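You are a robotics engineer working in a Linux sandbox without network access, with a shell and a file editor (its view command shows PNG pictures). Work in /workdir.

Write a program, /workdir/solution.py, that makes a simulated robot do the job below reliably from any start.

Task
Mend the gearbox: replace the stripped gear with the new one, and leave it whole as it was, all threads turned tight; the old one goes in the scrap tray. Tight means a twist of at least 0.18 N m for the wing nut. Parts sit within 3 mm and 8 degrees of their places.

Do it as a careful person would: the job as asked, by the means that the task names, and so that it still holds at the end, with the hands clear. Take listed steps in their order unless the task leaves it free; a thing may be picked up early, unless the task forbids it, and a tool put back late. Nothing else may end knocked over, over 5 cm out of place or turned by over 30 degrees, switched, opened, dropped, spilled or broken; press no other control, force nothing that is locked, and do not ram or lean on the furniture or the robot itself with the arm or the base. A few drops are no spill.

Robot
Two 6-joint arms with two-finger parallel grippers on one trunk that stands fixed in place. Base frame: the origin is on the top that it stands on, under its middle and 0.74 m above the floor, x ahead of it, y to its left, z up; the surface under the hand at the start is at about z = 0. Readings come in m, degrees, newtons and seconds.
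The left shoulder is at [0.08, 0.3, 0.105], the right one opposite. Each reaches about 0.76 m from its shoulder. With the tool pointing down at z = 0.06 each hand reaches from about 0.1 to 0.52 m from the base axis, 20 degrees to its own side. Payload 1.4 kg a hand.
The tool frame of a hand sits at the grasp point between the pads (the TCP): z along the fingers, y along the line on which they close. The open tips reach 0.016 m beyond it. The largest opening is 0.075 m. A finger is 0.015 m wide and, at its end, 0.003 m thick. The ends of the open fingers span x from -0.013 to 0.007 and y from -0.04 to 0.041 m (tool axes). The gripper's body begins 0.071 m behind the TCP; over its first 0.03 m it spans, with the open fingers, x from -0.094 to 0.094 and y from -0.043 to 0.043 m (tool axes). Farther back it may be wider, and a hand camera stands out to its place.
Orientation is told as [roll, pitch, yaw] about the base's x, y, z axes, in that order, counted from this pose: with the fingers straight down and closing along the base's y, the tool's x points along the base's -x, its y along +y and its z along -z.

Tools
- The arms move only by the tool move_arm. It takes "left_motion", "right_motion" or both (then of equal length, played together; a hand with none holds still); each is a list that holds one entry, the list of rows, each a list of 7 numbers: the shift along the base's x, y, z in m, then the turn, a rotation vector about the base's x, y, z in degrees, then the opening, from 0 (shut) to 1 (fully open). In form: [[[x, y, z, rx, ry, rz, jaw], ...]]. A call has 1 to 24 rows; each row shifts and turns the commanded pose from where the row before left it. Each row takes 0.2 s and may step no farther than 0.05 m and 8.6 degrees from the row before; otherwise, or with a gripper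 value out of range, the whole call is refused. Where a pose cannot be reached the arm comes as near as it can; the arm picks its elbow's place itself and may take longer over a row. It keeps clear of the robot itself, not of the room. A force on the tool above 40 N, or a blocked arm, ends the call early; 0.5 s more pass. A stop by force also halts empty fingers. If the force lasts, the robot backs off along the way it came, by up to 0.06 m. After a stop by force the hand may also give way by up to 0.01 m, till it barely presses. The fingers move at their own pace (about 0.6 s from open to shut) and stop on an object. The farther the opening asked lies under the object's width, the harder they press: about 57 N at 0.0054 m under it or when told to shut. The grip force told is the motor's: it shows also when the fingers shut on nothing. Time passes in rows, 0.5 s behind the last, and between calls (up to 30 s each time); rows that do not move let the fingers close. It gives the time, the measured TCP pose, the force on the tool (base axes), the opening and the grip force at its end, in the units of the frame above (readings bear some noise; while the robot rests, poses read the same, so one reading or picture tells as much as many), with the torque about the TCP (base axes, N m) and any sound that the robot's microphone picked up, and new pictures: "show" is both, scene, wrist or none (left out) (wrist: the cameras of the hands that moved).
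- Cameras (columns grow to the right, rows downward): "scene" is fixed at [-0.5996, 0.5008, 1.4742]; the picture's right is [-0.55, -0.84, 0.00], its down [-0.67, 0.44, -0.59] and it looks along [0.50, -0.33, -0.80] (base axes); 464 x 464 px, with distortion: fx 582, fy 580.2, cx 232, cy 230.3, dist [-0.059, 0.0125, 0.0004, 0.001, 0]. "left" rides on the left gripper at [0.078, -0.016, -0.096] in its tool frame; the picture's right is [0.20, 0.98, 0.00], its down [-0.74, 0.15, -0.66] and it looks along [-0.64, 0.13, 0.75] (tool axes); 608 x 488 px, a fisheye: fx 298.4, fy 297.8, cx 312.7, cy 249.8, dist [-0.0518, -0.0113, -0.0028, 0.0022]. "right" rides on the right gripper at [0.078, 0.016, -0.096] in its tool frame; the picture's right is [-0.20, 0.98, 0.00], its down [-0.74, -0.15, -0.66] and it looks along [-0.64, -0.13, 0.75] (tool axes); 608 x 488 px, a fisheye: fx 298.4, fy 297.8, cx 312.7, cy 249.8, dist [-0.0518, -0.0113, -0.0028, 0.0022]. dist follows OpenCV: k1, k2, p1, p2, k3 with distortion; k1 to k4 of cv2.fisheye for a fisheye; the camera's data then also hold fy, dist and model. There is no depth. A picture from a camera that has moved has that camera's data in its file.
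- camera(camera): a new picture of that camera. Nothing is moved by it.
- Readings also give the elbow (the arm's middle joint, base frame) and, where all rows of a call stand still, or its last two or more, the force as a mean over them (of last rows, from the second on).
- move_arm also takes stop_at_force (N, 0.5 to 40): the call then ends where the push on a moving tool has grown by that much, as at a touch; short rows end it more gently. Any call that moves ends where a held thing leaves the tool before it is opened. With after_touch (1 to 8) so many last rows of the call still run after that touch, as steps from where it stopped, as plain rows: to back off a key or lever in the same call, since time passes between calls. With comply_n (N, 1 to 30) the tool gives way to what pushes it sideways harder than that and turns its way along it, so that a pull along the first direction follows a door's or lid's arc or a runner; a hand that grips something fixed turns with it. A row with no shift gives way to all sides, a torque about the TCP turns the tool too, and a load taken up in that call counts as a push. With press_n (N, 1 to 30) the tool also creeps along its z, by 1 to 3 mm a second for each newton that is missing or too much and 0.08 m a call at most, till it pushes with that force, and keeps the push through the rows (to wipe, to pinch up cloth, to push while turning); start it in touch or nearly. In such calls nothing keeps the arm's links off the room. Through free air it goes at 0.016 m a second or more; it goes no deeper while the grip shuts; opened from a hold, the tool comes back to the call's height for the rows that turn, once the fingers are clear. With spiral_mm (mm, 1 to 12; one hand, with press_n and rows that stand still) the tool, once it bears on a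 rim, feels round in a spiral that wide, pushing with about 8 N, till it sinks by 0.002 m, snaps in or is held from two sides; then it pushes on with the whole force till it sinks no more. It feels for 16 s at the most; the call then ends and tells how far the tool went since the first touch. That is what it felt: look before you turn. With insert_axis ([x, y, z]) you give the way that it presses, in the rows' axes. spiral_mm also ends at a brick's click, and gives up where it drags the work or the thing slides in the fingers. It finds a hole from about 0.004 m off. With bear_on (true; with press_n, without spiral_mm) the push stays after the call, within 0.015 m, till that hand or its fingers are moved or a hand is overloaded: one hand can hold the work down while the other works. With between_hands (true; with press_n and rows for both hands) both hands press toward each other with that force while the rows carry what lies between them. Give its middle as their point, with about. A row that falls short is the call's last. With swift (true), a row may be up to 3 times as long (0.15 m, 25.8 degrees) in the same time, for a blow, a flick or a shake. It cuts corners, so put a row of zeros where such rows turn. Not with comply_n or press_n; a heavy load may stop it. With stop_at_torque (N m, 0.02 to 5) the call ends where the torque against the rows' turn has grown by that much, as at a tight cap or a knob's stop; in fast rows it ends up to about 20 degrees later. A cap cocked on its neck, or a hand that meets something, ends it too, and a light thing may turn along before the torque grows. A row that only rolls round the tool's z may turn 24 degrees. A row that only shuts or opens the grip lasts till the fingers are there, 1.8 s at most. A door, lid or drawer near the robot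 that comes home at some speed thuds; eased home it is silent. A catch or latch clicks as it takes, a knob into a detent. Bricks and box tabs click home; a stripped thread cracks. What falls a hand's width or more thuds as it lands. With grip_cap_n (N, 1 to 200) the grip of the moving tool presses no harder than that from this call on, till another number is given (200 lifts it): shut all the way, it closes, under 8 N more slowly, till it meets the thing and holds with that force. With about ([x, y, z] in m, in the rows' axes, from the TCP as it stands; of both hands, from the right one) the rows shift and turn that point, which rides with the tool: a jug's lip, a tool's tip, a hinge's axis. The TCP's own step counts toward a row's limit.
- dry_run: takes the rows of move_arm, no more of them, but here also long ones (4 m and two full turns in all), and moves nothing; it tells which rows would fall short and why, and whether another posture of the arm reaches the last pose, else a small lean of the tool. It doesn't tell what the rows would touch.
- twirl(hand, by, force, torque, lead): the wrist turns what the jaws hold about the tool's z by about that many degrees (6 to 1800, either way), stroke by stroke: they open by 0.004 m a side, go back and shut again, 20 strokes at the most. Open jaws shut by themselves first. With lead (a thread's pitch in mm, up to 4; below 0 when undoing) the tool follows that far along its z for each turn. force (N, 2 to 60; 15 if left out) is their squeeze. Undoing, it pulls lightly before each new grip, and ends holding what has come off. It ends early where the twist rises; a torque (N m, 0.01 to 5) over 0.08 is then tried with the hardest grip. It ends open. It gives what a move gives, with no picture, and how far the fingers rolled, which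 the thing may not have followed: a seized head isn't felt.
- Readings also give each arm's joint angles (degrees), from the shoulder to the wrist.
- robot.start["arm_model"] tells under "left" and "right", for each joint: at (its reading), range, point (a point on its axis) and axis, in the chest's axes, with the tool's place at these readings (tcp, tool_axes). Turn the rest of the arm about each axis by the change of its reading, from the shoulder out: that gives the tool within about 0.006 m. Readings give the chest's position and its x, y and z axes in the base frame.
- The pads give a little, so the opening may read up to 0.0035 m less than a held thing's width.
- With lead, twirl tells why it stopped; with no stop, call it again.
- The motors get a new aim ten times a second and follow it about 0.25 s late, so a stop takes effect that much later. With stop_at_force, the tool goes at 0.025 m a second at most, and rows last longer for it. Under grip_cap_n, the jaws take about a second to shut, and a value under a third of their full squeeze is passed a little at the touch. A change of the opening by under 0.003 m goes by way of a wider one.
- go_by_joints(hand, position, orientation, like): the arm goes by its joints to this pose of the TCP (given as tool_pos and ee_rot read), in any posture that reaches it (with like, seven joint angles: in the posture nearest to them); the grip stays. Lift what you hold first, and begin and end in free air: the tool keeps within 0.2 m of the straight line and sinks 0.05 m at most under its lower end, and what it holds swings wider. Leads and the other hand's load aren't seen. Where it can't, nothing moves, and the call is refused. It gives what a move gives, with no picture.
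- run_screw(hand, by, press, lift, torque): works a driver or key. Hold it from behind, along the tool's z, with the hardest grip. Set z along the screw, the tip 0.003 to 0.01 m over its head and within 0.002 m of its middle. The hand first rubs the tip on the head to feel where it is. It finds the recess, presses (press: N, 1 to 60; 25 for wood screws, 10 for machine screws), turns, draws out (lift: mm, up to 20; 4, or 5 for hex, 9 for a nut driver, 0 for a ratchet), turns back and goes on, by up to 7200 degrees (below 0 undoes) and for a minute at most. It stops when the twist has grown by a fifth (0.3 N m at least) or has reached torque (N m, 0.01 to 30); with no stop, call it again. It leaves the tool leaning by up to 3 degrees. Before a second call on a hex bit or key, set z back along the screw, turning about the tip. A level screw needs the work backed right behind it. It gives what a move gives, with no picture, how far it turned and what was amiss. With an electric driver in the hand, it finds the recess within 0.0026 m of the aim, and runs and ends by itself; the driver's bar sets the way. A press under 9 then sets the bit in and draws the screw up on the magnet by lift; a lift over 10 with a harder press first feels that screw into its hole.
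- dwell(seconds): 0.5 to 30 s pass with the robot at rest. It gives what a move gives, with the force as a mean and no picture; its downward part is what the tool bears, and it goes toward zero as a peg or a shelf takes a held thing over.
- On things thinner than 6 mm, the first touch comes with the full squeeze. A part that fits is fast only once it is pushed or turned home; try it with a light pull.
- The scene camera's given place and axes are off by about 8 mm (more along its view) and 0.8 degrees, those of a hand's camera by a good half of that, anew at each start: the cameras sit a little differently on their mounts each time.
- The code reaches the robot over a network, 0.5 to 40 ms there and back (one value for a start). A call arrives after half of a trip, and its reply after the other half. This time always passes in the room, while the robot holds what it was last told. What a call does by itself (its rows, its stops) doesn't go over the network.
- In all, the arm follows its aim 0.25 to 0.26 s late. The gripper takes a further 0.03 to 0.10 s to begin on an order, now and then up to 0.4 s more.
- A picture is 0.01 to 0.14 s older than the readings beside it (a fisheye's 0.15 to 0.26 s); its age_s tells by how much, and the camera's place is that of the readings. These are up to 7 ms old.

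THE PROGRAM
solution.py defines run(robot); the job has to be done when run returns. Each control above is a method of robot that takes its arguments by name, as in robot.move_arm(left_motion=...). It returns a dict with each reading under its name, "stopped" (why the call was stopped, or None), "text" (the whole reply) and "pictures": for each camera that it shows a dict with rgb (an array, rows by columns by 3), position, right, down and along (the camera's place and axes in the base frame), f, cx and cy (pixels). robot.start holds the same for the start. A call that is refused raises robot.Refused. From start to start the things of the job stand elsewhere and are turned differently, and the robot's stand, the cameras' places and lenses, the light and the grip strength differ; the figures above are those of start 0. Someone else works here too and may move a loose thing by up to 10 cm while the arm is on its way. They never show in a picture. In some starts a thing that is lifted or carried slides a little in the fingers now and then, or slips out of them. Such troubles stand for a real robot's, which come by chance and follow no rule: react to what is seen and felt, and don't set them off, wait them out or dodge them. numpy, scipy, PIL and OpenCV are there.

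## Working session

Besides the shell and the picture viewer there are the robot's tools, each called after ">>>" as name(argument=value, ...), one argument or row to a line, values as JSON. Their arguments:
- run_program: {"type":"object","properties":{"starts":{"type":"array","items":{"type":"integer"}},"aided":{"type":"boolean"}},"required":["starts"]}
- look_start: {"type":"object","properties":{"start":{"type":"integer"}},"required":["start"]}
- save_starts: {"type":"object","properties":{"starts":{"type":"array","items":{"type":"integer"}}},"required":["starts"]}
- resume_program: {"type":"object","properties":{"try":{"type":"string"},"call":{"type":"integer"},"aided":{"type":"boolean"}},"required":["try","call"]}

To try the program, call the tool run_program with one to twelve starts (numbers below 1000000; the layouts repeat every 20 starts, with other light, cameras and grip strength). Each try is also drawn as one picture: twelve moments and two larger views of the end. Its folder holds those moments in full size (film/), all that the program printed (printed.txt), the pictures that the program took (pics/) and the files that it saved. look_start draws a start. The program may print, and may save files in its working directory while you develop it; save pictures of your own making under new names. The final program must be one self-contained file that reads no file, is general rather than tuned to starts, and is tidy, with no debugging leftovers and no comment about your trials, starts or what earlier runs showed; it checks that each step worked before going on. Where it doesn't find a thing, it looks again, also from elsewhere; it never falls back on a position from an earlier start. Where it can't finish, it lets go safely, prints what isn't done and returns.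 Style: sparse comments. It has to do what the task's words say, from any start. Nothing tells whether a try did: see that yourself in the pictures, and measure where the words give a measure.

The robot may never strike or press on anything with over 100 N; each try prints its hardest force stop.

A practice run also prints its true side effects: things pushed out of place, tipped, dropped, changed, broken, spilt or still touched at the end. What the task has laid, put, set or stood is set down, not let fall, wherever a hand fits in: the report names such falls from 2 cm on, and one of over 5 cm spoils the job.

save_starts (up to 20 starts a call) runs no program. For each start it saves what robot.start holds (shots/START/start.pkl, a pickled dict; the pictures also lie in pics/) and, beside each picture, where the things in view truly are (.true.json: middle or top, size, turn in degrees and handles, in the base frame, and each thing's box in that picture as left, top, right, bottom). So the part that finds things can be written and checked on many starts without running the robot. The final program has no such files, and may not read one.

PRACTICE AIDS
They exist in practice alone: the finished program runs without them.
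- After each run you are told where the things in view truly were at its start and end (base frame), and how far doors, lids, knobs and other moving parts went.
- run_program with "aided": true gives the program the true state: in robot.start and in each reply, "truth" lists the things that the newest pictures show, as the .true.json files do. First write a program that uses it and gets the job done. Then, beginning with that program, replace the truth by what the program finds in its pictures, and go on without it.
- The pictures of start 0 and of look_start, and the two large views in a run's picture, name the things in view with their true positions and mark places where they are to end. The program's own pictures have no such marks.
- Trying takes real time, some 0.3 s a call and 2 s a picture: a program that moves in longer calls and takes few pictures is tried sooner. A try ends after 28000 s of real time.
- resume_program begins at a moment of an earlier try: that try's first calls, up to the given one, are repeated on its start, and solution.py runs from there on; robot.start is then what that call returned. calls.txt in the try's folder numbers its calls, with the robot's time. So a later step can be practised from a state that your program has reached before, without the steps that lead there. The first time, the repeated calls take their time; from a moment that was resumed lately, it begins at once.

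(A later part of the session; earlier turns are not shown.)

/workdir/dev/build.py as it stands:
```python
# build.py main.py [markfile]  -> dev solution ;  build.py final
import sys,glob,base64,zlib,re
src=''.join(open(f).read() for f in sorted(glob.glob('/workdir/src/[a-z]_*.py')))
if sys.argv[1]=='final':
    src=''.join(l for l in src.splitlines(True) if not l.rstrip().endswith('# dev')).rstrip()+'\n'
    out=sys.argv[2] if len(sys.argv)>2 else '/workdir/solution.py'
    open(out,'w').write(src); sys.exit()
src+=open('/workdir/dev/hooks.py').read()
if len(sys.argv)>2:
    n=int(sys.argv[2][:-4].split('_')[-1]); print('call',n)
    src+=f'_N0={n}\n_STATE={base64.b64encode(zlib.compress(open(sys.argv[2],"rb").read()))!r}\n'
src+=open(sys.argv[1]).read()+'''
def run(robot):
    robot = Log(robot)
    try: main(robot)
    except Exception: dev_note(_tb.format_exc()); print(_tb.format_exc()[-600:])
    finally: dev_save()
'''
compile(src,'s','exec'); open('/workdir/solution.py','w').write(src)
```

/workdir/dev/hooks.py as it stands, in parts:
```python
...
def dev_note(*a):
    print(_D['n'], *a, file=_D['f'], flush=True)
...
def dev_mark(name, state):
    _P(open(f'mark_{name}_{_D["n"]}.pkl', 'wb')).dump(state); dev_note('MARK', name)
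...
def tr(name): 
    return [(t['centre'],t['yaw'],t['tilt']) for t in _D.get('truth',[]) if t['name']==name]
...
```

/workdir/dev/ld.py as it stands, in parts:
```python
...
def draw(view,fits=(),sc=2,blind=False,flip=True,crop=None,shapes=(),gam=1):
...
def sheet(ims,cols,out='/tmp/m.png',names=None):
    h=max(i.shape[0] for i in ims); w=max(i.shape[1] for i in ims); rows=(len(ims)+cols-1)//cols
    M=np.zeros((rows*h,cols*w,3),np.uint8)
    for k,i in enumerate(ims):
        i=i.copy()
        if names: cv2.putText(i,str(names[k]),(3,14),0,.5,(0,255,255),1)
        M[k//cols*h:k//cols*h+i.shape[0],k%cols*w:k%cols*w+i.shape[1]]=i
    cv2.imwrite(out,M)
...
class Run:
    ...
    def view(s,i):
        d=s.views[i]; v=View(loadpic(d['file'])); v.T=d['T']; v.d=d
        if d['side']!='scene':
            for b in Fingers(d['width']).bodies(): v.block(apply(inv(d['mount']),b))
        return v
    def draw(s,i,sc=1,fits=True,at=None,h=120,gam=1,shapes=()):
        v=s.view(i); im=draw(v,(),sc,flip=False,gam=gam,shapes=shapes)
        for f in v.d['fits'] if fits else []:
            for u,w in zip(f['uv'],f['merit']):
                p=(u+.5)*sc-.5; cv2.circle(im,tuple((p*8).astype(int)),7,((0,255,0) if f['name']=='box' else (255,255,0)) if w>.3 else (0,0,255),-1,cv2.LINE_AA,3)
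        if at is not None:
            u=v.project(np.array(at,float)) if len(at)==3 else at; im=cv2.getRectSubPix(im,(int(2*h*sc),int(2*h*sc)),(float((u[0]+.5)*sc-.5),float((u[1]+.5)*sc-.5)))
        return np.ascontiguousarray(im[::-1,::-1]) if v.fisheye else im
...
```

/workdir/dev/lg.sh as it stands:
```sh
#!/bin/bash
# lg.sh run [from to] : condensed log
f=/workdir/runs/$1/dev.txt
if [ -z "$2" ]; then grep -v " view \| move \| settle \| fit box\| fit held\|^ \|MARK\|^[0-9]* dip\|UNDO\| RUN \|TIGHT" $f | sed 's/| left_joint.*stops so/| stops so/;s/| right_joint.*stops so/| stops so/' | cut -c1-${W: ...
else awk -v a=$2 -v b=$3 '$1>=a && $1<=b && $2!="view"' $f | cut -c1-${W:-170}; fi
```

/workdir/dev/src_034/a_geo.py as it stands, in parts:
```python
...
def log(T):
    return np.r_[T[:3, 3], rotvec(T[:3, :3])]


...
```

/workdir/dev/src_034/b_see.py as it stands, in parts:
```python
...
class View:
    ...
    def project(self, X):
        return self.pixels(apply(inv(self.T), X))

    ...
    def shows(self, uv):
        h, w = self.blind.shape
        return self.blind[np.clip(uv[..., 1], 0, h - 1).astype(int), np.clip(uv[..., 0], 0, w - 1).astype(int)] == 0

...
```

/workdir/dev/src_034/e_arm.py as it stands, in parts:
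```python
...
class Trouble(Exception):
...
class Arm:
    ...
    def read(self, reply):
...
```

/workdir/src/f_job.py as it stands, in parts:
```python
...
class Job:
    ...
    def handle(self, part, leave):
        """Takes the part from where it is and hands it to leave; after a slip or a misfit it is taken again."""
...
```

```bash
cd /workdir; cat exp/drop.py; ls exp; sed -n 37,52p dev/hooks.py; cat dev/slips.py; python dev/slips.py 027; python dev/slips.py 028;  python dev/slips.py 024; python dev/slips.py 023; python dev/slips.py 021
```

```text
import random
def main(robot):
    if '_STATE' in globals(): J=dev_load(robot)
    else:
        J=Job(robot); J.stage=0; J.begin(); dev_mark('s0',J)
    rng=random.Random(int(abs(robot.start['left_tool_pos'][0])*1e4)+SEED)
    first=rng.choice(DROPS or [0]) if '_STATE' not in globals() else 0
    raw=robot._r; armed={}
    class Dropper:
        def __getattr__(s,k): return getattr(raw,k)
        def move_arm(s,**kw):
            for A in J.arms.values():
                key=A.side+'_motion'
                if key in kw and A.held and armed.get('on') and len(kw[key][0])>=9 and A.carried[2,3]>.02 and not any(k.startswith('stop') for k in kw):
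                    rows=[list(r) for r in kw[key][0]]
                    if norm(np.sum(rows,0)[:2])<.05: continue
                    P=(A.carried[:3,3]+np.cumsum(np.array(rows)[:,:3],0)@A.world[:3,:3].T)
                    want=rng.uniform(*RANGE); k=int(np.argmin(np.abs(np.linalg.norm(P[:-2,:2],axis=1)-want)))
                    k=max(0,k+1)
                    for r in rows[k:k+2]: r[6]=min(1,(A.width+.014)/.075)
                    kw[key]=[(rows[:k+2]+[[0,0,0,0,0,0,0]]*4)[:24]]; A.adrift=True; armed['on']=False; dev_note('DROP',A.held.name,k,len(rows),round(want,3))
            return raw.move_arm(**kw)
    robot._r=Dropper()
    try:
        for A in J.arms.values():
            if A.held and A.width < A.held.width-.004: J.recover(A,A.held)
        for k,(name,part,leave) in list(enumerate(J.steps()))[J.stage:UNTIL]:
            dev_note('STEP',k,name,_D.get('time')); armed['on']=k in DROPS and k>=first
            J.handle(part,leave); J.stage=k+1; dev_mark(f's{k+1}',J)
        dev_note('DONE'); print('DONE')
    except Trouble as e:
        dev_note('FAIL',e,_tb.format_exc()); print('FAIL',e)
        dev_mark('fail',J)
        for A in J.arms.values(): A.snap()
        robot.camera(camera='scene')
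    J.stand_down()
SEED=0; UNTIL=8; DROPS=(4,5,6,7); RANGE=(0,.1)
drop.py
e1.py
e10.py
e11.py
e12.py
e13.py
e14.py
e15.py
e2.py
e3.py
e4.py
e5.py
e6.py
e7.py
e8.py
e9.py
full.py
lag.py
lib2.py
sync.py
class _P(_pk.Pickler):
    def persistent_id(s, o):
        if isinstance(o, Log): return 'robot'
        if isinstance(o, type) and o.__name__ in globals() and globals()[o.__name__] is o and o.__module__ == Log.__module__: return o.__name__
def dev_mark(name, state):
    _P(open(f'mark_{name}_{_D["n"]}.pkl', 'wb')).dump(state); dev_note('MARK', name)
def dev_load(robot):
    import io
    class U(_pk.Unpickler):
        def persistent_load(s, k): return robot if k == 'robot' else globals()[k]
    _D['n'] = _N0
    J = U(io.BytesIO(_zl.decompress(_b64.b64decode(_STATE)))).load()
    for p in (J.cap, J.cover, J.bearing, J.old, J.new, *J.nuts): p.__dict__.setdefault('fallen', False)
    for a in J.arms.values(): a.__dict__.setdefault('adrift', False)
    return J
def tr(name): 
import sys,glob,pickle,re,numpy as np
for d in sorted(sum([glob.glob(f'/workdir/runs/{a}_start*') for a in sys.argv[1:]],[])):
    try: L=open(d+'/dev.txt').read().splitlines()
    except: continue
    log=None
    for i,l in enumerate(L):
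        if ' LOST ' in l:
            n=int(l.split()[0])
            if log is None: log=pickle.load(open(d+'/log.pkl','rb'))['log']
            step=[x for x in L[:i] if ' STEP ' in x][-1]
            name,kw,r=log[n]; side='left' if 'left_motion' in kw else 'right'
            k=n-1
            while k>0 and not (log[k][0]=='move_arm' and log[k][2][side+'_grasp_force']<10): k-=1
            k+=1
            while log[k][0]!='move_arm': k+=1
            p0=np.array(log[k][2][side+'_tool_pos']); p1=np.array(r[side+'_tool_pos'])
            print(d[-12:],step[:40],'|',l[:60],'| dt %.1f'%(r['time_s']-log[k][2]['time_s']),'dz %.0f dxy %.0f'%((p1-p0)[2]*1e3,np.linalg.norm((p1-p0)[:2])*1e3),r['text'].splitlines()[-1][:22],len(kw[side+'_motion'][0]))
027_start105 204 STEP 4 take off the bearing 356.6 | 214 LOST bearing [0.0579 0.4069 0.0721] -0.323, 0.368] | dt 7.6 dz -15 dxy 398 stopped in row 17 (lef 24
027_start106 250 STEP 6 fit the new gear 421.4 | 264 LOST new gear [0.037  0.1694 0.1457] 0181, -0.296, 0.362 | dt 4.3 dz 106 dxy 116 stopped in row 8 (left 16
027_start107 235 STEP 5 scrap the stripped gear 393.1 | 245 LOST stripped gear [0.0019 0.001  0.1189] 1 | dt 3.9 dz 49 dxy 2 chest axes: [[1.0, 0.0 16
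027_start109 205 STEP 4 take off the bearing 341.5 | 214 LOST bearing [-0.0007  0.001   0.111 ] _grasp_force: 0.1 | dt 3.1 dz 25 dxy 2 chest axes: [[1.0, 0.0 12
027_start109 289 STEP 7 fit the bearing 454.4 | 304 LOST bearing [-0.2827  0.4891  0.0506] ow: [0.0479, -0.3 | dt 2.7 dz 33 dxy 2 stopped in row 7 (left 7
027_start110 237 STEP 5 scrap the stripped gear 404.4 | 247 LOST stripped gear [ 0.0017 -0.0042  0.1837] [0.1401, -0 | dt 4.1 dz 112 dxy 4 stopped in row 16 (rig 16
028_start115 277 STEP 7 fit the bearing 452.0 | 294 LOST bearing [-0.1063  0.4175  0.0819] 0.0651, -0.299, 0 | dt 4.6 dz 61 dxy 188 stopped in row 10 (lef 24
```

```bash
cd /workdir; python - <<'E'
s=open('exp/drop.py').read()
s=s.replace("first=rng.choice(DROPS or [0]) if '_STATE' not in globals() else 0","first=0")
s=s.replace("""            J.handle(part,leave); J.stage=k+1; dev_mark(f's{k+1}',J)""","""            try: J.handle(part,leave)
            except Trouble as e:
                dev_note('FAILSTEP',k,e,tr('spline cap'),tr('wing nut')); print('FAILSTEP',k,e)
                for A in J.arms.values(): A.held=None
            J.stage=k+1; dev_mark(f's{k+1}',J)""")
s=s.replace("SEED=0; UNTIL=8; DROPS=(4,5,6,7); RANGE=(0,.1)","""SEED=0; UNTIL=3; DROPS=(0,1,2); RANGE=(0,.45)
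_rec=Job.recover
def rec(s,arm,part):
    s.robot.camera(camera='scene'); dev_note('LANDED',part.name,tr('wing nut' if isinstance(part,Nut) else 'spline cap'))
    _rec(s,arm,part)
Job.recover=rec
_search=Job.search
def search(s,arm,part):
    if getattr(s,'stage',0)<3 and part is not s.new and getattr(part,'n',0)>0: raise Trouble('skip')
    ok=_search(s,arm,part); part.n=not ok
    return ok
Job.search=search""")
open('exp/drop2.py','w').write(s)
E
python dev/build.py exp/drop2.py
```

```text
(no output)
```

>>> run_program(
  starts=[0,1,3,4,5,6,7,8],
  aided=true,
)

```text
start 0: the program ran to its end; ended at 466 s after 253 calls; force stops 0; side effects: none; picture: runs/035_start0/film.png
truly, at the start (base frame, m): new gear middle [0.27, 0.321, 0.018], turned 151.0 degrees; gearbox cover middle [0.31, 0.05, 0.072], turned -90.0 degrees; wing nut middle [0.31, 0.123, 0.073], turned -90.0 degrees; wing nut middle [0.31, -0.023, 0.073], turned -90.0 degrees; spline cap middle [0.31, 0.05, 0.108], turned -90.0 degrees; scrap tray top [0.32, -0.27, 0.004], turned -90.0 degrees; scrap tray middle [0.32, -0.27, 0.015], turned -90.0 degrees; leaflet middle [0.599, 0.079, 0.133], turned -70.0 degrees; parts bin middle [0.665, -0.48, 0.063], turned -88.0 degrees
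truly, at the end (base frame, m): new gear middle [0.27, 0.321, 0.018], turned 151.0 degrees; gearbox cover middle [0.31, 0.05, 0.072], turned -90.0 degrees; wing nut middle [0.18, 0.105, 0.01], turned 120.0 degrees; wing nut middle [0.18, -0.115, 0.01], turned -120.0 degrees; spline cap middle [0.297, 0.211, 0.016], turned -3.0 degrees; scrap tray top [0.32, -0.27, 0.004], turned -90.0 degrees; scrap tray middle [0.32, -0.27, 0.015], turned -90.0 degrees; parts bin middle [0.665, -0.48, 0.063], turned -88.0 degrees; leaflet middle [0.599, 0.079, 0.133], turned -70.0 degrees
DONE

start 1: the program ran to its end; ended at 957 s after 282 calls; force stops 0; side effects: none; picture: runs/035_start1/film.png
truly, at the start (base frame, m): new gear middle [0.367, 0.334, 0.018], turned 166.0 degrees; gearbox cover middle [0.31, 0.1, 0.072], turned -90.0 degrees; wing nut middle [0.31, 0.173, 0.073], turned -90.0 degrees; wing nut middle [0.31, 0.027, 0.073], turned -90.0 degrees; spline cap middle [0.31, 0.1, 0.108], turned -90.0 degrees; scrap tray top [0.32, -0.22, 0.004], turned -90.0 degrees; scrap tray middle [0.32, -0.22, 0.015], turned -90.0 degrees; leaflet middle [0.651, 0.2, 0.133], turned -82.0 degrees; parts bin middle [0.665, -0.43, 0.063], turned -88.0 degrees
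truly, at the end (base frame, m): new gear middle [0.367, 0.334, 0.018], turned 166.0 degrees; gearbox cover middle [0.31, 0.1, 0.072], turned -90.0 degrees; wing nut middle [0.172, 0.12, 0.01], turned 120.0 degrees; wing nut middle [0.282, 0.269, 0.01], turned 150.0 degrees; scrap tray top [0.32, -0.22, 0.004], turned -90.0 degrees; scrap tray middle [0.32, -0.22, 0.015], turned -90.0 degrees; parts bin middle [0.665, -0.43, 0.063], turned -88.0 degrees; leaflet middle [0.651, 0.2, 0.133], turned -82.0 degrees
FAILSTEP 0 the cap is out of reach
DONE

start 3: the program ran to its end; ended at 523 s after 276 calls; force stops 0; side effects: none; picture: runs/035_start3/film.png
truly, at the start (base frame, m): new gear middle [0.197, 0.381, 0.018], turned 158.0 degrees; gearbox cover middle [0.36, 0.1, 0.072], turned -90.0 degrees; wing nut middle [0.36, 0.173, 0.073], turned -90.0 degrees; wing nut middle [0.36, 0.027, 0.073], turned -90.0 degrees; spline cap middle [0.36, 0.1, 0.108], turned -90.0 degrees; scrap tray top [0.37, -0.22, 0.004], turned -90.0 degrees; scrap tray middle [0.37, -0.22, 0.015], turned -90.0 degrees; parts bin middle [0.715, -0.43, 0.063], turned -88.0 degrees; leaflet middle [0.668, -0.025, 0.133], turned -94.0 degrees
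truly, at the end (base frame, m): new gear middle [0.197, 0.381, 0.018], turned 158.0 degrees; gearbox cover middle [0.36, 0.1, 0.072], turned -90.0 degrees; wing nut middle [0.326, 0.264, 0.01], turned 175.0 degrees; wing nut middle [0.309, 0.473, 0.01], turned -145.0 degrees; spline cap middle [0.328, 0.361, 0.014], turned 173.0 degrees; scrap tray top [0.37, -0.22, 0.004], turned -90.0 degrees; scrap tray middle [0.37, -0.22, 0.015], turned -90.0 degrees
FAILSTEP 0 the fingers do not get hold of the cap
DONE

start 4: the program ran to its end; ended at 604 s after 268 calls; force stops 0; side effects: none; picture: runs/035_start4/film.png
truly, at the start (base frame, m): new gear middle [0.166, 0.222, 0.018], turned 91.0 degrees; gearbox cover middle [0.31, -0.05, 0.072], turned -90.0 degrees; wing nut middle [0.31, 0.023, 0.073], turned -90.0 degrees; wing nut middle [0.31, -0.123, 0.073], turned -90.0 degrees; spline cap middle [0.31, -0.05, 0.108], turned -90.0 degrees; scrap tray top [0.32, -0.37, 0.004], turned -90.0 degrees; scrap tray middle [0.32, -0.37, 0.015], turned -90.0 degrees; leaflet middle [0.564, -0.121, 0.133], turned -86.0 degrees; parts bin middle [0.665, -0.58, 0.063], turned -88.0 degrees
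truly, at the end (base frame, m): new gear middle [0.166, 0.222, 0.018], turned 91.0 degrees; gearbox cover middle [0.31, -0.05, 0.072], turned -90.0 degrees; wing nut middle [0.293, 0.136, 0.01], turned 142.0 degrees; wing nut middle [0.296, -0.181, 0.018], turned 111.0 degrees; spline cap middle [0.175, -0.065, 0.014], turned 29.0 degrees; scrap tray top [0.32, -0.37, 0.004], turned -90.0 degrees; scrap tray middle [0.32, -0.37, 0.015], turned -90.0 degrees; leaflet middle [0.564, -0.121, 0.133], turned -86.0 degrees; parts bin middle [0.665, -0.58, 0.063], turned -88.0 degrees
FAILSTEP 0 the cap is out of reach
FAILSTEP 2 the fingers do not get hold of the second wing nut
DONE

start 5: the program ran to its end; ended at 452 s after 234 calls; force stops 0; side effects: none; picture: runs/035_start5/film.png
truly, at the start (base frame, m): new gear middle [0.248, 0.303, 0.018], turned -165.0 degrees; gearbox cover middle [0.26, 0.1, 0.072], turned -90.0 degrees; wing nut middle [0.26, 0.173, 0.073], turned -90.0 degrees; wing nut middle [0.26, 0.027, 0.073], turned -90.0 degrees; spline cap middle [0.26, 0.1, 0.108], turned -90.0 degrees; scrap tray top [0.27, -0.22, 0.004], turned -90.0 degrees; scrap tray middle [0.27, -0.22, 0.015], turned -90.0 degrees; leaflet middle [0.57, 0.202, 0.133], turned -85.0 degrees; parts bin middle [0.615, -0.43, 0.063], turned -88.0 degrees
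truly, at the end (base frame, m): new gear middle [0.248, 0.303, 0.018], turned -165.0 degrees; gearbox cover middle [0.26, 0.1, 0.072], turned -90.0 degrees; wing nut middle [0.081, 0.585, 0.01], turned 64.0 degrees; wing nut middle [-0.036, 0.571, 0.01], turned -71.0 degrees; spline cap middle [0.265, 0.535, 0.014], turned -37.0 degrees; scrap tray top [0.27, -0.22, 0.004], turned -90.0 degrees; scrap tray middle [0.27, -0.22, 0.015], turned -90.0 degrees; leaflet middle [0.57, 0.202, 0.133], turned -85.0 degrees; parts bin middle [0.615, -0.43, 0.063], turned -88.0 degrees
FAILSTEP 0 the cap is out of reach
DONE

start 6: the program ran to its end; ended at 1207 s after 723 calls; force stops 39, the hardest at 46 N; side effects: none; picture: runs/035_start6/film.png
truly, at the start (base frame, m): new gear middle [0.265, 0.279, 0.018], turned -6.0 degrees; gearbox cover middle [0.26, 0.0, 0.072], turned -90.0 degrees; wing nut middle [0.26, 0.073, 0.073], turned -90.0 degrees; wing nut middle [0.26, -0.073, 0.073], turned -90.0 degrees; spline cap middle [0.26, 0.0, 0.108], turned -90.0 degrees; scrap tray top [0.27, -0.32, 0.004], turned -90.0 degrees; scrap tray middle [0.27, -0.32, 0.015], turned -90.0 degrees; leaflet middle [0.554, -0.058, 0.133], turned -87.0 degrees; parts bin middle [0.615, -0.53, 0.063], turned -88.0 degrees
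truly, at the end (base frame, m): new gear middle [0.202, 0.164, 0.018], turned 41.0 degrees; gearbox cover middle [0.26, 0.0, 0.072], turned -90.0 degrees; wing nut middle [0.231, 0.184, 0.026], turned 133.0 degrees; wing nut middle [0.324, -0.365, 0.012], turned 150.0 degrees; spline cap middle [0.104, 0.471, 0.014], turned -59.0 degrees; scrap tray top [0.27, -0.32, 0.004], turned -90.0 degrees; scrap tray middle [0.27, -0.32, 0.015], turned -90.0 degrees; parts bin middle [0.615, -0.53, 0.063], turned -88.0 degrees; leaflet middle [0.554, -0.058, 0.133], turned -87.0 degrees
FAILSTEP 0 there is no room for the cap
FAILSTEP 1 the fingers do not get hold of the first wing nut
FAILSTEP 2 the fingers do not get hold of the second wing nut
DONE

start 7: the program ran to its end; ended at 1034 s after 629 calls; force stops 53, the hardest at 43 N; side effects: none; picture: runs/035_start7/film.png
truly, at the start (base frame, m): new gear middle [0.305, 0.205, 0.018], turned -171.0 degrees; gearbox cover middle [0.31, 0.0, 0.072], turned -90.0 degrees; wing nut middle [0.31, 0.073, 0.073], turned -90.0 degrees; wing nut middle [0.31, -0.073, 0.073], turned -90.0 degrees; spline cap middle [0.31, 0.0, 0.108], turned -90.0 degrees; scrap tray top [0.32, -0.32, 0.004], turned -90.0 degrees; scrap tray middle [0.32, -0.32, 0.015], turned -90.0 degrees; leaflet middle [0.596, -0.135, 0.133], turned -83.0 degrees; parts bin middle [0.665, -0.53, 0.063], turned -88.0 degrees
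truly, at the end (base frame, m): new gear middle [0.32, 0.189, 0.018], turned -165.0 degrees; gearbox cover middle [0.31, 0.0, 0.072], turned -90.0 degrees; wing nut middle [0.182, 0.085, 0.01], turned 121.0 degrees; wing nut middle [0.035, 0.572, 0.01], turned 95.0 degrees; spline cap middle [0.15, 0.576, 0.013], turned -80.0 degrees; scrap tray top [0.32, -0.32, 0.004], turned -90.0 degrees; scrap tray middle [0.32, -0.32, 0.015], turned -90.0 degrees; leaflet middle [0.596, -0.135, 0.133], turned -83.0 degrees; parts bin middle [0.665, -0.53, 0.063], turned -88.0 degrees
FAILSTEP 0 the fingers do not get hold of the cap
FAILSTEP 2 the second wing nut is out of reach
DONE

start 8: the program ran to its end; ended at 1676 s after 1017 calls; force stops 4, the hardest at 42 N; side effects: none; picture: runs/035_start8/film.png
truly, at the start (base frame, m): new gear middle [0.437, 0.369, 0.018], turned 110.0 degrees; gearbox cover middle [0.36, 0.1, 0.072], turned -90.0 degrees; wing nut middle [0.36, 0.173, 0.073], turned -90.0 degrees; wing nut middle [0.36, 0.027, 0.073], turned -90.0 degrees; spline cap middle [0.36, 0.1, 0.108], turned -90.0 degrees; scrap tray top [0.37, -0.22, 0.004], turned -90.0 degrees; scrap tray middle [0.37, -0.22, 0.015], turned -90.0 degrees; leaflet middle [0.685, 0.073, 0.133], turned -84.0 degrees; parts bin middle [0.715, -0.43, 0.063], turned -88.0 degrees
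truly, at the end (base frame, m): new gear middle [0.437, 0.369, 0.018], turned 110.0 degrees; gearbox cover middle [0.36, 0.1, 0.072], turned -90.0 degrees; wing nut middle [0.334, 0.272, 0.01], turned 176.0 degrees; wing nut middle [0.31, 0.419, 0.01], turned 25.0 degrees; scrap tray top [0.37, -0.22, 0.004], turned -90.0 degrees; scrap tray middle [0.37, -0.22, 0.015], turned -90.0 degrees
FAILSTEP 0 there is no room for the cap
DONE
```

```bash
cd /workdir; python dev/build.py final; for d in runs/035_*; do echo "== $d"; grep "DROP\|LANDED\|FAILSTEP" $d/dev.txt | cut -c1-190 | head -12; done
```

```text
== runs/035_start0
44 DROP cap 9 13 0.152
46 LANDED cap [([0.322, 0.207, 0.016], -49.0, 0)]
128 DROP first wing nut 21 24 0.394
130 LANDED first wing nut [([0.184, 0.1, 0.01], 121.0, 0), ([0.31, -0.023, 0.073], -90.0, 0)]
220 DROP second wing nut 18 21 0.27
222 LANDED second wing nut [([0.18, 0.105, 0.01], 120.0, 0), ([0.184, -0.112, 0.01], -119.0, 0)]
== runs/035_start1
43 DROP cap 10 13 0.154
45 LANDED cap [([0.028, -0.027, 0.014], 175.0, 90)]
108 FAILSTEP 0 the cap is out of reach [([-0.001, -0.025, 0.014], -5.0, 90)] [([0.31, 0.173, 0.073], -90.0, 0), ([0.31, 0.027, 0.073], -90.0, 0)]
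164 DROP first wing nut 21 24 0.426
166 LANDED first wing nut [([0.175, 0.116, 0.01], 135.0, 0), ([0.31, 0.027, 0.073], -90.0, 0)]
253 DROP second wing nut 17 20 0.428
255 LANDED second wing nut [([0.172, 0.12, 0.01], 120.0, 0), ([0.279, 0.268, 0.01], 156.0, 0)]
== runs/035_start3
44 DROP cap 3 14 0.063
46 LANDED cap [([0.398, 0.348, 0.014], -9.0, 90)]
102 FAILSTEP 0 the fingers do not get hold of the cap [([0.328, 0.361, 0.014], 173.0, 90)] [([0.36, 0.173, 0.073], -90.0, 0), ([0.36, 0.027, 0.073], -90.0, 0)]
158 DROP first wing nut 20 23 0.418
160 LANDED first wing nut [([0.32, 0.266, 0.01], 164.0, 0), ([0.36, 0.027, 0.073], -90.0, 0)]
248 DROP second wing nut 21 24 0.431
250 LANDED second wing nut [([0.326, 0.264, 0.01], 175.0, 0), ([0.323, 0.461, 0.01], -157.0, 0)]
== runs/035_start4
46 DROP cap 9 12 0.152
48 LANDED cap [([0.175, -0.065, 0.014], 29.0, 90)]
72 FAILSTEP 0 the cap is out of reach [([0.175, -0.065, 0.014], 29.0, 90)] [([0.31, 0.023, 0.073], -90.0, 0), ([0.31, -0.123, 0.073], -90.0, 0)]
133 DROP first wing nut 18 21 0.394
135 LANDED first wing nut [([0.291, 0.138, 0.01], 135.0, 0), ([0.31, -0.123, 0.073], -90.0, 0)]
220 DROP second wing nut 20 24 0.27
222 LANDED second wing nut [([0.293, 0.136, 0.01], 142.0, 0), ([0.296, -0.181, 0.018], 111.0, 90)]
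264 FAILSTEP 2 the fingers do not get hold of the second wing nut [([0.175, -0.065, 0.014], 29.0, 90)] [([0.293, 0.136, 0.01], 142.0, 0), ([0.296, -0.181, 0.018], 111.0, 90)]
== runs/035_start5
44 DROP cap 16 24 0.412
46 LANDED cap [([0.265, 0.535, 0.014], -37.0, 90)]
65 FAILSTEP 0 the cap is out of reach [([0.265, 0.535, 0.014], -37.0, 90)] [([0.26, 0.173, 0.073], -90.0, 0), ([0.26, 0.027, 0.073], -90.0, 0)]
121 DROP first wing nut 3 24 0.061
123 LANDED first wing nut [([0.26, 0.173, 0.079], -129.0, 0), ([0.26, 0.027, 0.073], -90.0, 0)]
203 DROP second wing nut 21 24 0.277
205 LANDED second wing nut [([0.081, 0.585, 0.01], 64.0, 0), ([0.371, 0.354, 0.01], -110.0, 0)]
== runs/035_start6
47 DROP cap 16 19 0.439
397 FAILSTEP 0 there is no room for the cap [([0.113, 0.476, 0.02], -20.0, 37)] [([0.26, 0.073, 0.073], -90.0, 0), ([0.26, -0.073, 0.073], -90.0, 0)]
461 DROP first wing nut 22 24 0.263
465 LANDED first wing nut [([0.249, 0.168, 0.026], 124.0, 0), ([0.26, -0.073, 0.073], -90.0, 0)]
562 FAILSTEP 1 the fingers do not get hold of the first wing nut [([0.104, 0.471, 0.014], -59.0, 90)] [([0.233, 0.183, 0.026], 133.0, 0), ([0.26, -0.073, 0.073], -90.0, 0)]
625 DROP second wing nut 22 24 0.435
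628 LANDED second wing nut [([0.233, 0.183, 0.026], 133.0, 0), ([0.324, -0.365, 0.012], 150.0, 90)]
718 FAILSTEP 2 the fingers do not get hold of the second wing nut [([0.104, 0.471, 0.014], -59.0, 90)] [([0.231, 0.184, 0.026], 133.0, 0), ([0.324, -0.365, 0.012], 150.0, 90)]
== runs/035_start7
47 DROP cap 10 13 0.152
372 LANDED cap [([0.148, 0.587, 0.014], -80.0, 90)]
411 FAILSTEP 0 the fingers do not get hold of the cap [([0.15, 0.576, 0.013], -80.0, 90)] [([0.31, 0.073, 0.073], -90.0, 0), ([0.31, -0.073, 0.073], -90.0, 0)]
467 DROP first wing nut 21 24 0.394
469 LANDED first wing nut [([0.187, 0.083, 0.01], 101.0, 0), ([0.31, -0.073, 0.073], -90.0, 0)]
557 DROP second wing nut 18 21 0.27
559 LANDED second wing nut [([0.182, 0.085, 0.01], 121.0, 0), ([0.18, -0.1, 0.01], -140.0, 0)]
625 FAILSTEP 2 the second wing nut is out of reach [([0.15, 0.576, 0.013], -80.0, 90)] [([0.182, 0.085, 0.01], 121.0, 0), ([0.035, 0.572, 0.01], 95.0, 0)]
== runs/035_start8
42 DROP cap 11 14 0.38
837 FAILSTEP 0 there is no room for the cap [([0.046, 0.484, 0.016], 78.0, 0)] [([0.36, 0.173, 0.073], -90.0, 0), ([0.36, 0.027, 0.073], -90.0, 0)]
895 DROP first wing nut 18 21 0.386
897 LANDED first wing nut [([0.33, 0.275, 0.01], 154.0, 0), ([0.36, 0.027, 0.073], -90.0, 0)]
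987 DROP second wing nut 10 24 0.14
989 LANDED second wing nut [([0.334, 0.272, 0.01], 176.0, 0), ([0.401, 0.242, 0.01], 15.0, 0)]
```

```bash
cd /workdir; W=180 dev/lg.sh 035_start6 44 62 | grep -v settle; W=180 dev/lg.sh 035_start8 40 56| grep -v settle;  W=180 dev/lg.sh 035_start6 463 490| grep -v settle | head -40; cat > /tmp/a.py <<'E'
exec(open('dev/ld.py').read())
ims=[];names=[]
for run,ns in (('035_start6',(49,56)),('035_start8',(44,50)),('035_start7',(49,56)),('035_start6',(466,480))):
    r=Run(run)
    ids=[i for i,v in enumerate(r.views) if v['n']>=ns[0]-1][:2]
    for i in ids: ims.append(r.draw(i,1.4,True,(305,245),140)); names.append(f"{run} n{r.views[i]['n']}")
sheet(ims,4,names=names)
E
python /tmp/a.py
```

```text
44 fit held 0.92 49 [ 0.25 -0.13 -0.13  0.09  0.12  0.  ]
44 fit box 0.65 427 [ 0.51  0.38 -0.19  0.05 -0.04  0.08]
45 move 6 [-0.14  0.47 -0.17 -0.   -0.12  0.12] [ 1.3 -0.4 -2.3  0.2  0.3  0.4] [-2.3, 5.1, -3.3] pop
46 fit held 0.93 49 [-0.83  1.42  0.38 -0.89 -0.46 -0.  ]
46 fit box 0.63 572 [-0.58 -0.1  -0.19  0.    0.09 -0.07]
47 DROP cap 16 19 0.439
48 move 16 [-0.61  0.07 -0.02 -0.08 -0.12  0.13] [ 2.4  2.3 -0.1 -0.2  0.   1.1] [0.9, -0.6, 3.4] 
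49 fit held 0.27 46 [-0.2   0.32  1.65 -1.56 -1.17 -0.  ]
49 fit box 0.6 185 [-0.03 -2.8  -0.37 -0.01  0.12 -0.07]
50 move 7 [ 0.31  3.32  3.31 -6.6   0.69  0.46] [  3.9  -1.9 -29.1   0.7  -0.4   0.2] [0.2, -0.4, 27.1] 
52 ANCHOR [ 1.6 -0.7  2.5] [-0.1 -0.3  0.  -0.4  0.2 -0.1 -0.2] None
53 move 7 [ 0.58  0.03 -0.08 -0.13  0.25  0.22] [-0.8 -2.6  0.   0.1 -0.3 -0.6] [1.0, 0.7, 4.5] 
54 fit held 0.27 46 [-0.04  0.13  1.71 -1.55 -1.12 -0.  ]
54 fit box 0.55 266 [ 0.79  0.25 -0.01 -0.02  0.    0.05]
55 move 7 [ 0.65  3.12  3.35 -6.74  0.23  0.31] [  2.3  -4.6 -27.3   0.   -0.3  -0.5] [0.8, 2.5, 30.2] 
57 move 8 [ 0.02  0.11 -0.07 -0.44 -0.28 -0.84] [ 1.7 -1.4 -0.3 -0.4 -0.2 -1.2] [-0.3, 0.1, 5.4] 
58 fit held 0.25 45 [-0.09  0.16  1.67 -1.6  -1.16 -0.  ]
58 fit box 0.51 324 [ 0.83 -0.8   0.42 -0.08  0.05  0.11]
59 move 7 [ 0.4   3.26  3.16 -6.86  0.2   0.38] [  4.3  -4.4 -27.3  -0.1  -0.4  -0.1] [-0.1, 0.7, 28.9] 
61 move 8 [ 0.47  0.03 -0.18 -0.34  0.29  0.61] [ 1.3 -3.1  0.4 -0.1 -0.6  0.1] [0.8, 0.7, 3.8] 
62 fit held 0.21 45 [-0.24  0.21  1.71 -1.76 -1.34 -0.  ]
62 fit box 0.58 279 [ 0.39  0.48 -1.12  0.13  0.07 -0.  ]
40 move 6 [ 0.2   1.08 -0.62  0.37 -0.2   0.07] [-0.2 -2.8 -4.1  0.3  0.9 -0.2] [-5.4, 3.2, -5.3] pop
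41 fit held 0.93 46 [ 0.03  0.29  0.08 -0.15  0.11  0.  ]
41 fit box 0.64 663 [ 0.64  0.59  0.01  0.   -0.03  0.07]
42 DROP cap 11 14 0.38
43 move 11 [ 0.35  0.92 -1.24  0.79 -0.08 -0.19] [ 2.4 -2.6  1.1 -0.   0.5 -0.7] [1.0, -0.5, 3.8] 
44 fit held 0.08 44 [-1.4   0.99 -0.1  -0.8  -1.13  0.  ]
44 fit box 0.58 370 [ 2.57 -1.1  -0.18 -0.12  0.11  0.08]
45 move 7 [ 0.14  3.74  2.51 -5.78 -0.39 -0.03] [  4.4  -2.5 -29.4  -0.4   0.7  -0.2] [-3.6, 0.7, 23.9] 
47 ANCHOR [0.2 1.5 1.8] [-0.3 -0.2  0.  -0.2  0.4  0.1  0. ] None
48 move 7 [ 0.31  0.4  -0.13 -0.15 -0.29 -0.04] [ 0.7 -3.2 -1.6 -0.3  0.2 -0.5] [-0.3, 0.0, 2.6] 
49 fit held 0.1 42 [ 6.05 -3.83  1.33  2.42  3.83  0.  ]
49 fit box 0.61 315 [-0.45 -0.41  0.05 -0.08  0.07 -0.  ]
50 move 7 [ 0.28  3.21  2.92 -5.2  -0.34  0.01] [  0.1  -3.  -29.8  -0.3   1.2  -0.4] [0.3, 0.8, 23.2] 
52 move 8 [ 0.37 -0.21  0.14 -0.52 -0.21  0.02] [ 1.7 -3.   0.1 -0.3 -0.6 -0.5] [0.7, -0.1, 4.6] 
53 fit held 0.11 42 [ 5.83 -3.7   1.3   2.3   3.66  0.  ]
53 fit box 0.58 309 [ 0.74 -0.03 -0.44  0.05  0.05  0.07]
54 move 7 [ 0.22  3.46  2.98 -6.27 -0.15  0.1 ] [  3.8  -1.9 -28.9  -0.2   0.4  -0.2] [-1.2, -0.1, 28.3] 
56 move 7 [ 0.3   0.09 -0.07 -0.19 -0.16  0.  ] [ 1.2 -2.5 -0.3 -0.2 -0.2 -0.4] [0.0, -0.4, 6.3] 
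463 ANCHOR [0.1 0.1 0.2] [-0.1  0.   0.   0.   0.1  0.   0. ] None
464 LOST first wing nut [-0.0149  0.1694  0.0473] gles: [-73.4, -5.0, 0.0, 102.9, 74.0, 90.4, -3.1]
464 MARK lost
465 LANDED first wing nut [([0.249, 0.168, 0.026], 124.0, 0), ([0.26, -0.073, 0.073], -90.0, 0)]
467 move 8 [ 0.24  0.13 -0.05  0.09  0.29  0.18] [-0.8 -0.5 -0.5  0.4 -0.1 -0.1] [-3.3, 4.9, -2.6] 
468 fit box 0.67 542 [-0.65  0.57 -0.01  0.09  0.05 -0.01]
468 fit shaft first wing nut 0.29 204 [ 1.05  0.76  1.2  -0.05  0.47 51.12]
468 fit first wing nut 0.53 178 [ -22.06  171.18   -0.45    0.11   -0.04 -147.47]
469 move 6 [ 0.07 -0.08  0.72 -0.29  0.    0.05] [-1.9  0.9 -2.8  0.2  0.3 -0. ] [2.0, -2.8, 1.9] 
470 fit box 0.68 336 [ 0.28  0.19 -0.28  0.09 -0.1   0.02]
470 fit first wing nut 0.56 177 [ -20.49  164.63    2.88   -0.04   -0.27 -141.54]
471 GRASP True [ -0.   3.  19.  -9.  -9. -90.] lean 12 clear 24
472 move 7 [-0.15 -0.34 -0.33  0.15 -0.37 -0.76] [ 1.4 -0.8  2.8 -0.5 -0.3 -0.8] [1.0, -0.2, 2.1] 
473 fit box 0.62 256 [-0.77 -0.4   0.25 -0.    0.05 -0.12]
473 fit first wing nut 0.45 180 [-14.34 157.93   0.36  -0.07  -0.07  39.39]
474 move 4 [ 0.22  3.8   3.79 -8.83 -0.18  0.4 ] [  7.2  -7.8 -30.9  -0.9  -0.7   0.1] [-0.6, 5.6, 34.2] 
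475 SHORT time_s: 751.4 | left_tool_pos: [0.2401, 0.1653, 0.0529] | left_ee_rot: [0.8, -11.6, -52.6] | left_force: [0.1, 0.2, 7.5] | left_moment: [-0.06, 0.16, -0.01] | left_width:
475 move 11 [  0.34   6.18   5.63 -11.75  -0.18   0.57] [  5.9  -6.1 -44.2  -0.2   0.2   0.2] [0.1, 0.2, 7.5] 
476 TOUCH -38.9 [-1.7, 1.6, 7.3]
477 fit box 0.62 246 [-0.21 -0.33 -0.06  0.07  0.06 -0.03]
477 fit first wing nut 0.44 177 [ -13.92  157.44   -0.48    0.36    0.18 -142.03]
478 SHORT time_s: 754.8 | left_tool_pos: [0.2403, 0.1648, 0.0527] | left_ee_rot: [0.6, -11.6, -53.9] | left_force: [-0.1, 1.4, 7.2] | left_mean force: [-3.66, 6.28, 33.97] | left_m
479 SHORT time_s: 756.0 | left_tool_pos: [0.2402, 0.1646, 0.0526] | left_ee_rot: [0.6, -11.6, -53.9] | left_force: [-0.2, 0.3, 6.9] | left_mean force: [-1.78, 5.52, 34.47] | left_m
480 SHORT time_s: 757.1 | left_tool_pos: [0.2402, 0.1646, 0.0529] | left_ee_rot: [0.6, -11.7, -54.0] | left_force: [0.2, 0.7, 6.9] | left_mean force: [-1.3, 4.34, 34.91] | left_mom
483 move 5 [-0.06 -1.08 -1.35  0.75 -0.04  0.24] [ 2.7 -2.4 10.6 -1.2 -1.3  0.3] [0.6, -0.7, -2.2] 
484 ANCHOR [-0.2 -0.4  0.4] [ 0.1 -0.2  0.   0.   0.   0.   0.1] None
485 move 6 [-0.1  -0.23 -0.64  0.41  0.52  0.36] [ 2.   0.8  3.8  0.2 -0.7  0.6] [-3.6, 2.1, -2.2] 
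486 fit box 0.67 338 [-0.54  1.06 -0.84  0.19  0.06 -0.02]
486 fit first wing nut 0.52 181 [-22.27 167.16   3.47  -0.11   0.1   39.69]
487 GRASP True [  0.   3.  19.  -9.  -9. -90.] lean 12 clear 24
488 move 6 [-0.23  0.12 -0.11  0.09 -0.13 -0.85] [ 1.2  1.1  0.1  0.1  0.  -0.7] [0.2, -0.1, 2.6] 
489 fit box 0.58 276 [-0.62 -0.3   0.83 -0.12 -0.04 -0.11]
489 fit first wing nut 0.44 178 [-14.58 158.22   0.02  -0.04  -0.07  38.17]
490 move 5 [ 0.23  4.32  3.49 -8.52  0.27  0.47] [  7.9  -6.5 -31.2  -0.2  -0.6   0.3] [-4.9, 6.6, 33.4] 
```

View /tmp/m.png

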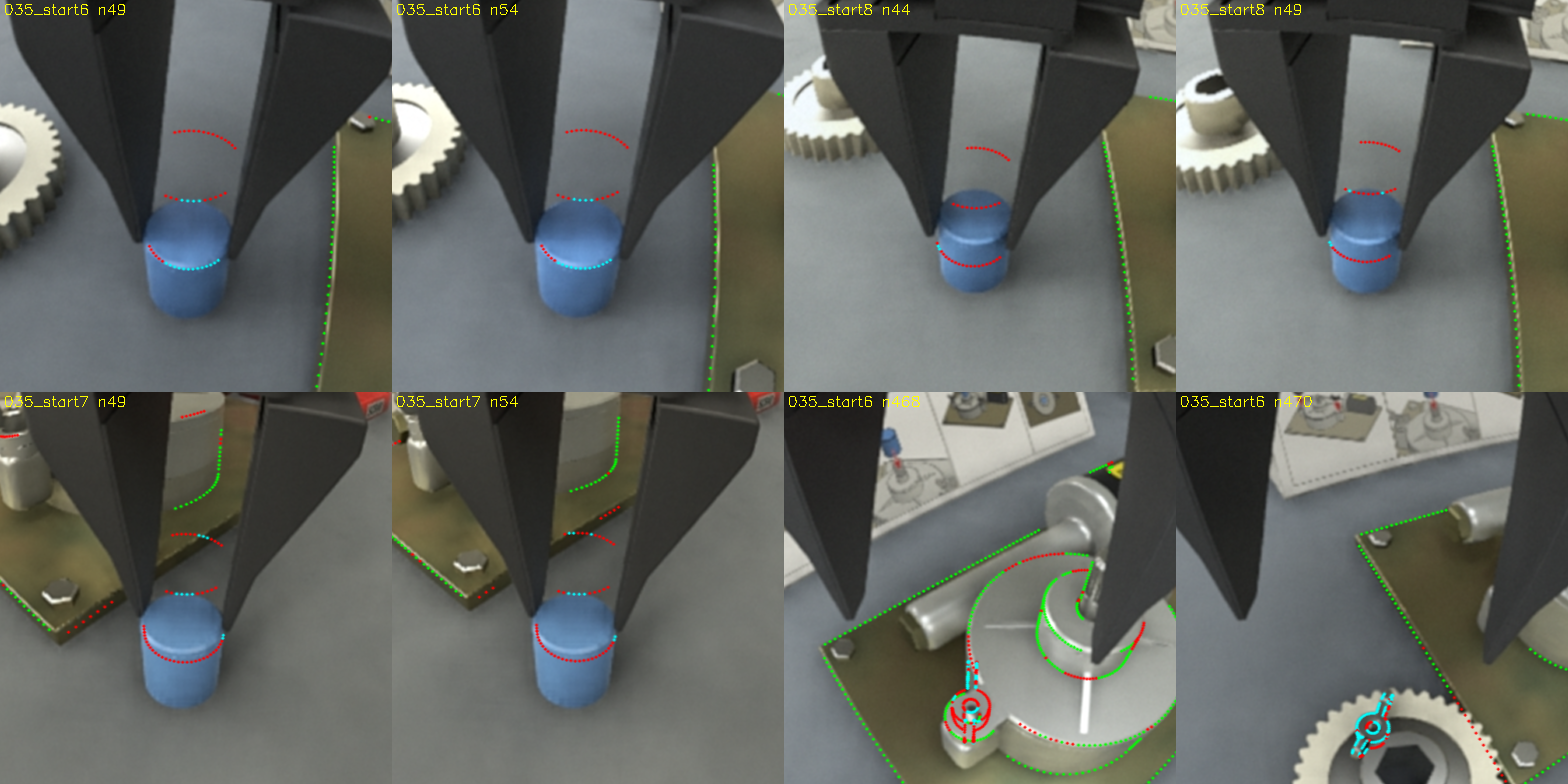

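```bash
cd /workdir; cat dev/slide.py; python dev/slide.py 027 028 033 2>&1 | tail -20 | cut -c1-200; cat > /tmp/a.py <<'E'
exec(open('dev/ld.py').read())
ims=[];names=[]
for run,n0,n1 in (('035_start3',46,102),('035_start4',48,72),('035_start5',46,65),('035_start7',372,411),('035_start1',45,108)):
    r=Run(run); k=0
    G=[t for t in r.log[0][2]['truth'] if t['name']=='spline cap'][0]['centre']
    for i,d in enumerate(r.views):
        if n0<=d['n']<=n1 and k<5:
            t=[t for t in r.log[d['n']][2].get('truth',[]) if t['name']=='spline cap']
            if not t: continue
            p=np.array(t[0]['centre'])-[G[0],G[1],0]
            v=r.view(i)
            if not v.shows(v.project(p)): continue
            k+=1; ims.append(r.draw(i,2.5,True,p,60)); names.append(f"{run[4:]} n{d['n']} "+' '.join(f"{f['score']:.2f}" for f in d['fits'][1:]))
sheet(ims,5,names=names)
E
python /tmp/a.py
```

```text
exec(open('/workdir/dev/ld.py').read())
np.set_printoptions(precision=1,suppress=True)
for d in sorted(sum((glob.glob(f'/workdir/runs/{a}_*') for a in sys.argv[1:]),[])):
  R=Run(d); txt=open(R.dir+'/dev.txt').read().splitlines(); st=None; last=None; out=[]
  for l in txt:
    w=l.split()
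    if len(w)>2 and w[1]=='STEP': st=int(w[2]); last=None
    if len(w)>2 and w[1]=='view':
        v=R.views[int(w[2])]; F={f['name']:f for f in v['fits']}
        if 'held' in F and F['held']['score']>.35:
            H=v['mount']@F['held']['C']
            if last is not None:
                D=H@inv(last); m=(apply(D,PAD)-PAD)*1e3; r=np.degrees(rotvec(D[:3,:3]))
                if norm(m)>1.6 or norm(r[:2])>2.5: out.append(f"s{st}@{w[0]} {m} {r}")
            last=H
  print(os.path.basename(d),' | '.join(out))
028_start116 s0@46 [-0.2  0.   0.2] [ 0.3  3.6 -0. ]
028_start117 s9@462 [-0.3 -0.4 -4.8] [-1.3  1.4 -5.9]
028_start118 
028_start119 s0@45 [-0.5  0.1  0.3] [ 0.3  3.5 -0. ]
028_start120 s3@198 [-1.4 -0.1  0.9] [-0.1  0.5 -0.1] | s11@529 [-0.2 -0.   0.3] [ 0.3  3.7 -0. ]
028_start121 s3@199 [ 0.6 -0.2  5.9] [ 0.  -0.4 -2.7]
028_start122 
028_start123 
033_start124 s6@290 [-1.2  0.2  2. ] [ -1.5  14.2 -15.1]
033_start125 s0@47 [ 0.4 -0.1 -0.3] [-0.4 -3.8  0. ] | s11@529 [-0.2  0.   0.4] [ 0.4  3.7 -0. ]
033_start126 s9@391 [ 0.2  0.1 -0. ] [-1.6  2.1 -0.9] | s9@399 [ 1.7 -0.3 -1.4] [-0.5 -4.  -4.2]
033_start127 s0@49 [-0.5  0.   0. ] [ 0.2  3.4 -0. ]
033_start128 
033_start129 s11@545 [-0.4  0.   0.4] [ 0.4  3.5 -0. ]
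033_start130 s0@49 [-0.1 -0.1  0. ] [-0.2  4.6  0. ] | s7@313 [0.7 0.1 3.2] [ 0.1  0.9 -0. ]
033_start131 s0@48 [-0.6 -0.2  0.8] [-0.4  3.3  0. ] | s3@199 [ 0.4 -0.4  1.5] [ 0.1 -1.4 -2.2] | s3@203 [ 1.4  0.5 -1.7] [-0.   0.5 -0.3]
033_start132 s3@198 [ 1.2 -0.   3.8] [-0.1 -0.7 -3.9]
033_start133 
033_start134 s4@265 [-0.3 -0.1  3.6] [-0.3 -0.6 -0. ] | s6@306 [-0.4  0.1  0.2] [0.7 2.6 0.2] | s6@318 [ 0.1 -0.   0. ] [-0.4 -3.2 -0.1]
033_start135 
```

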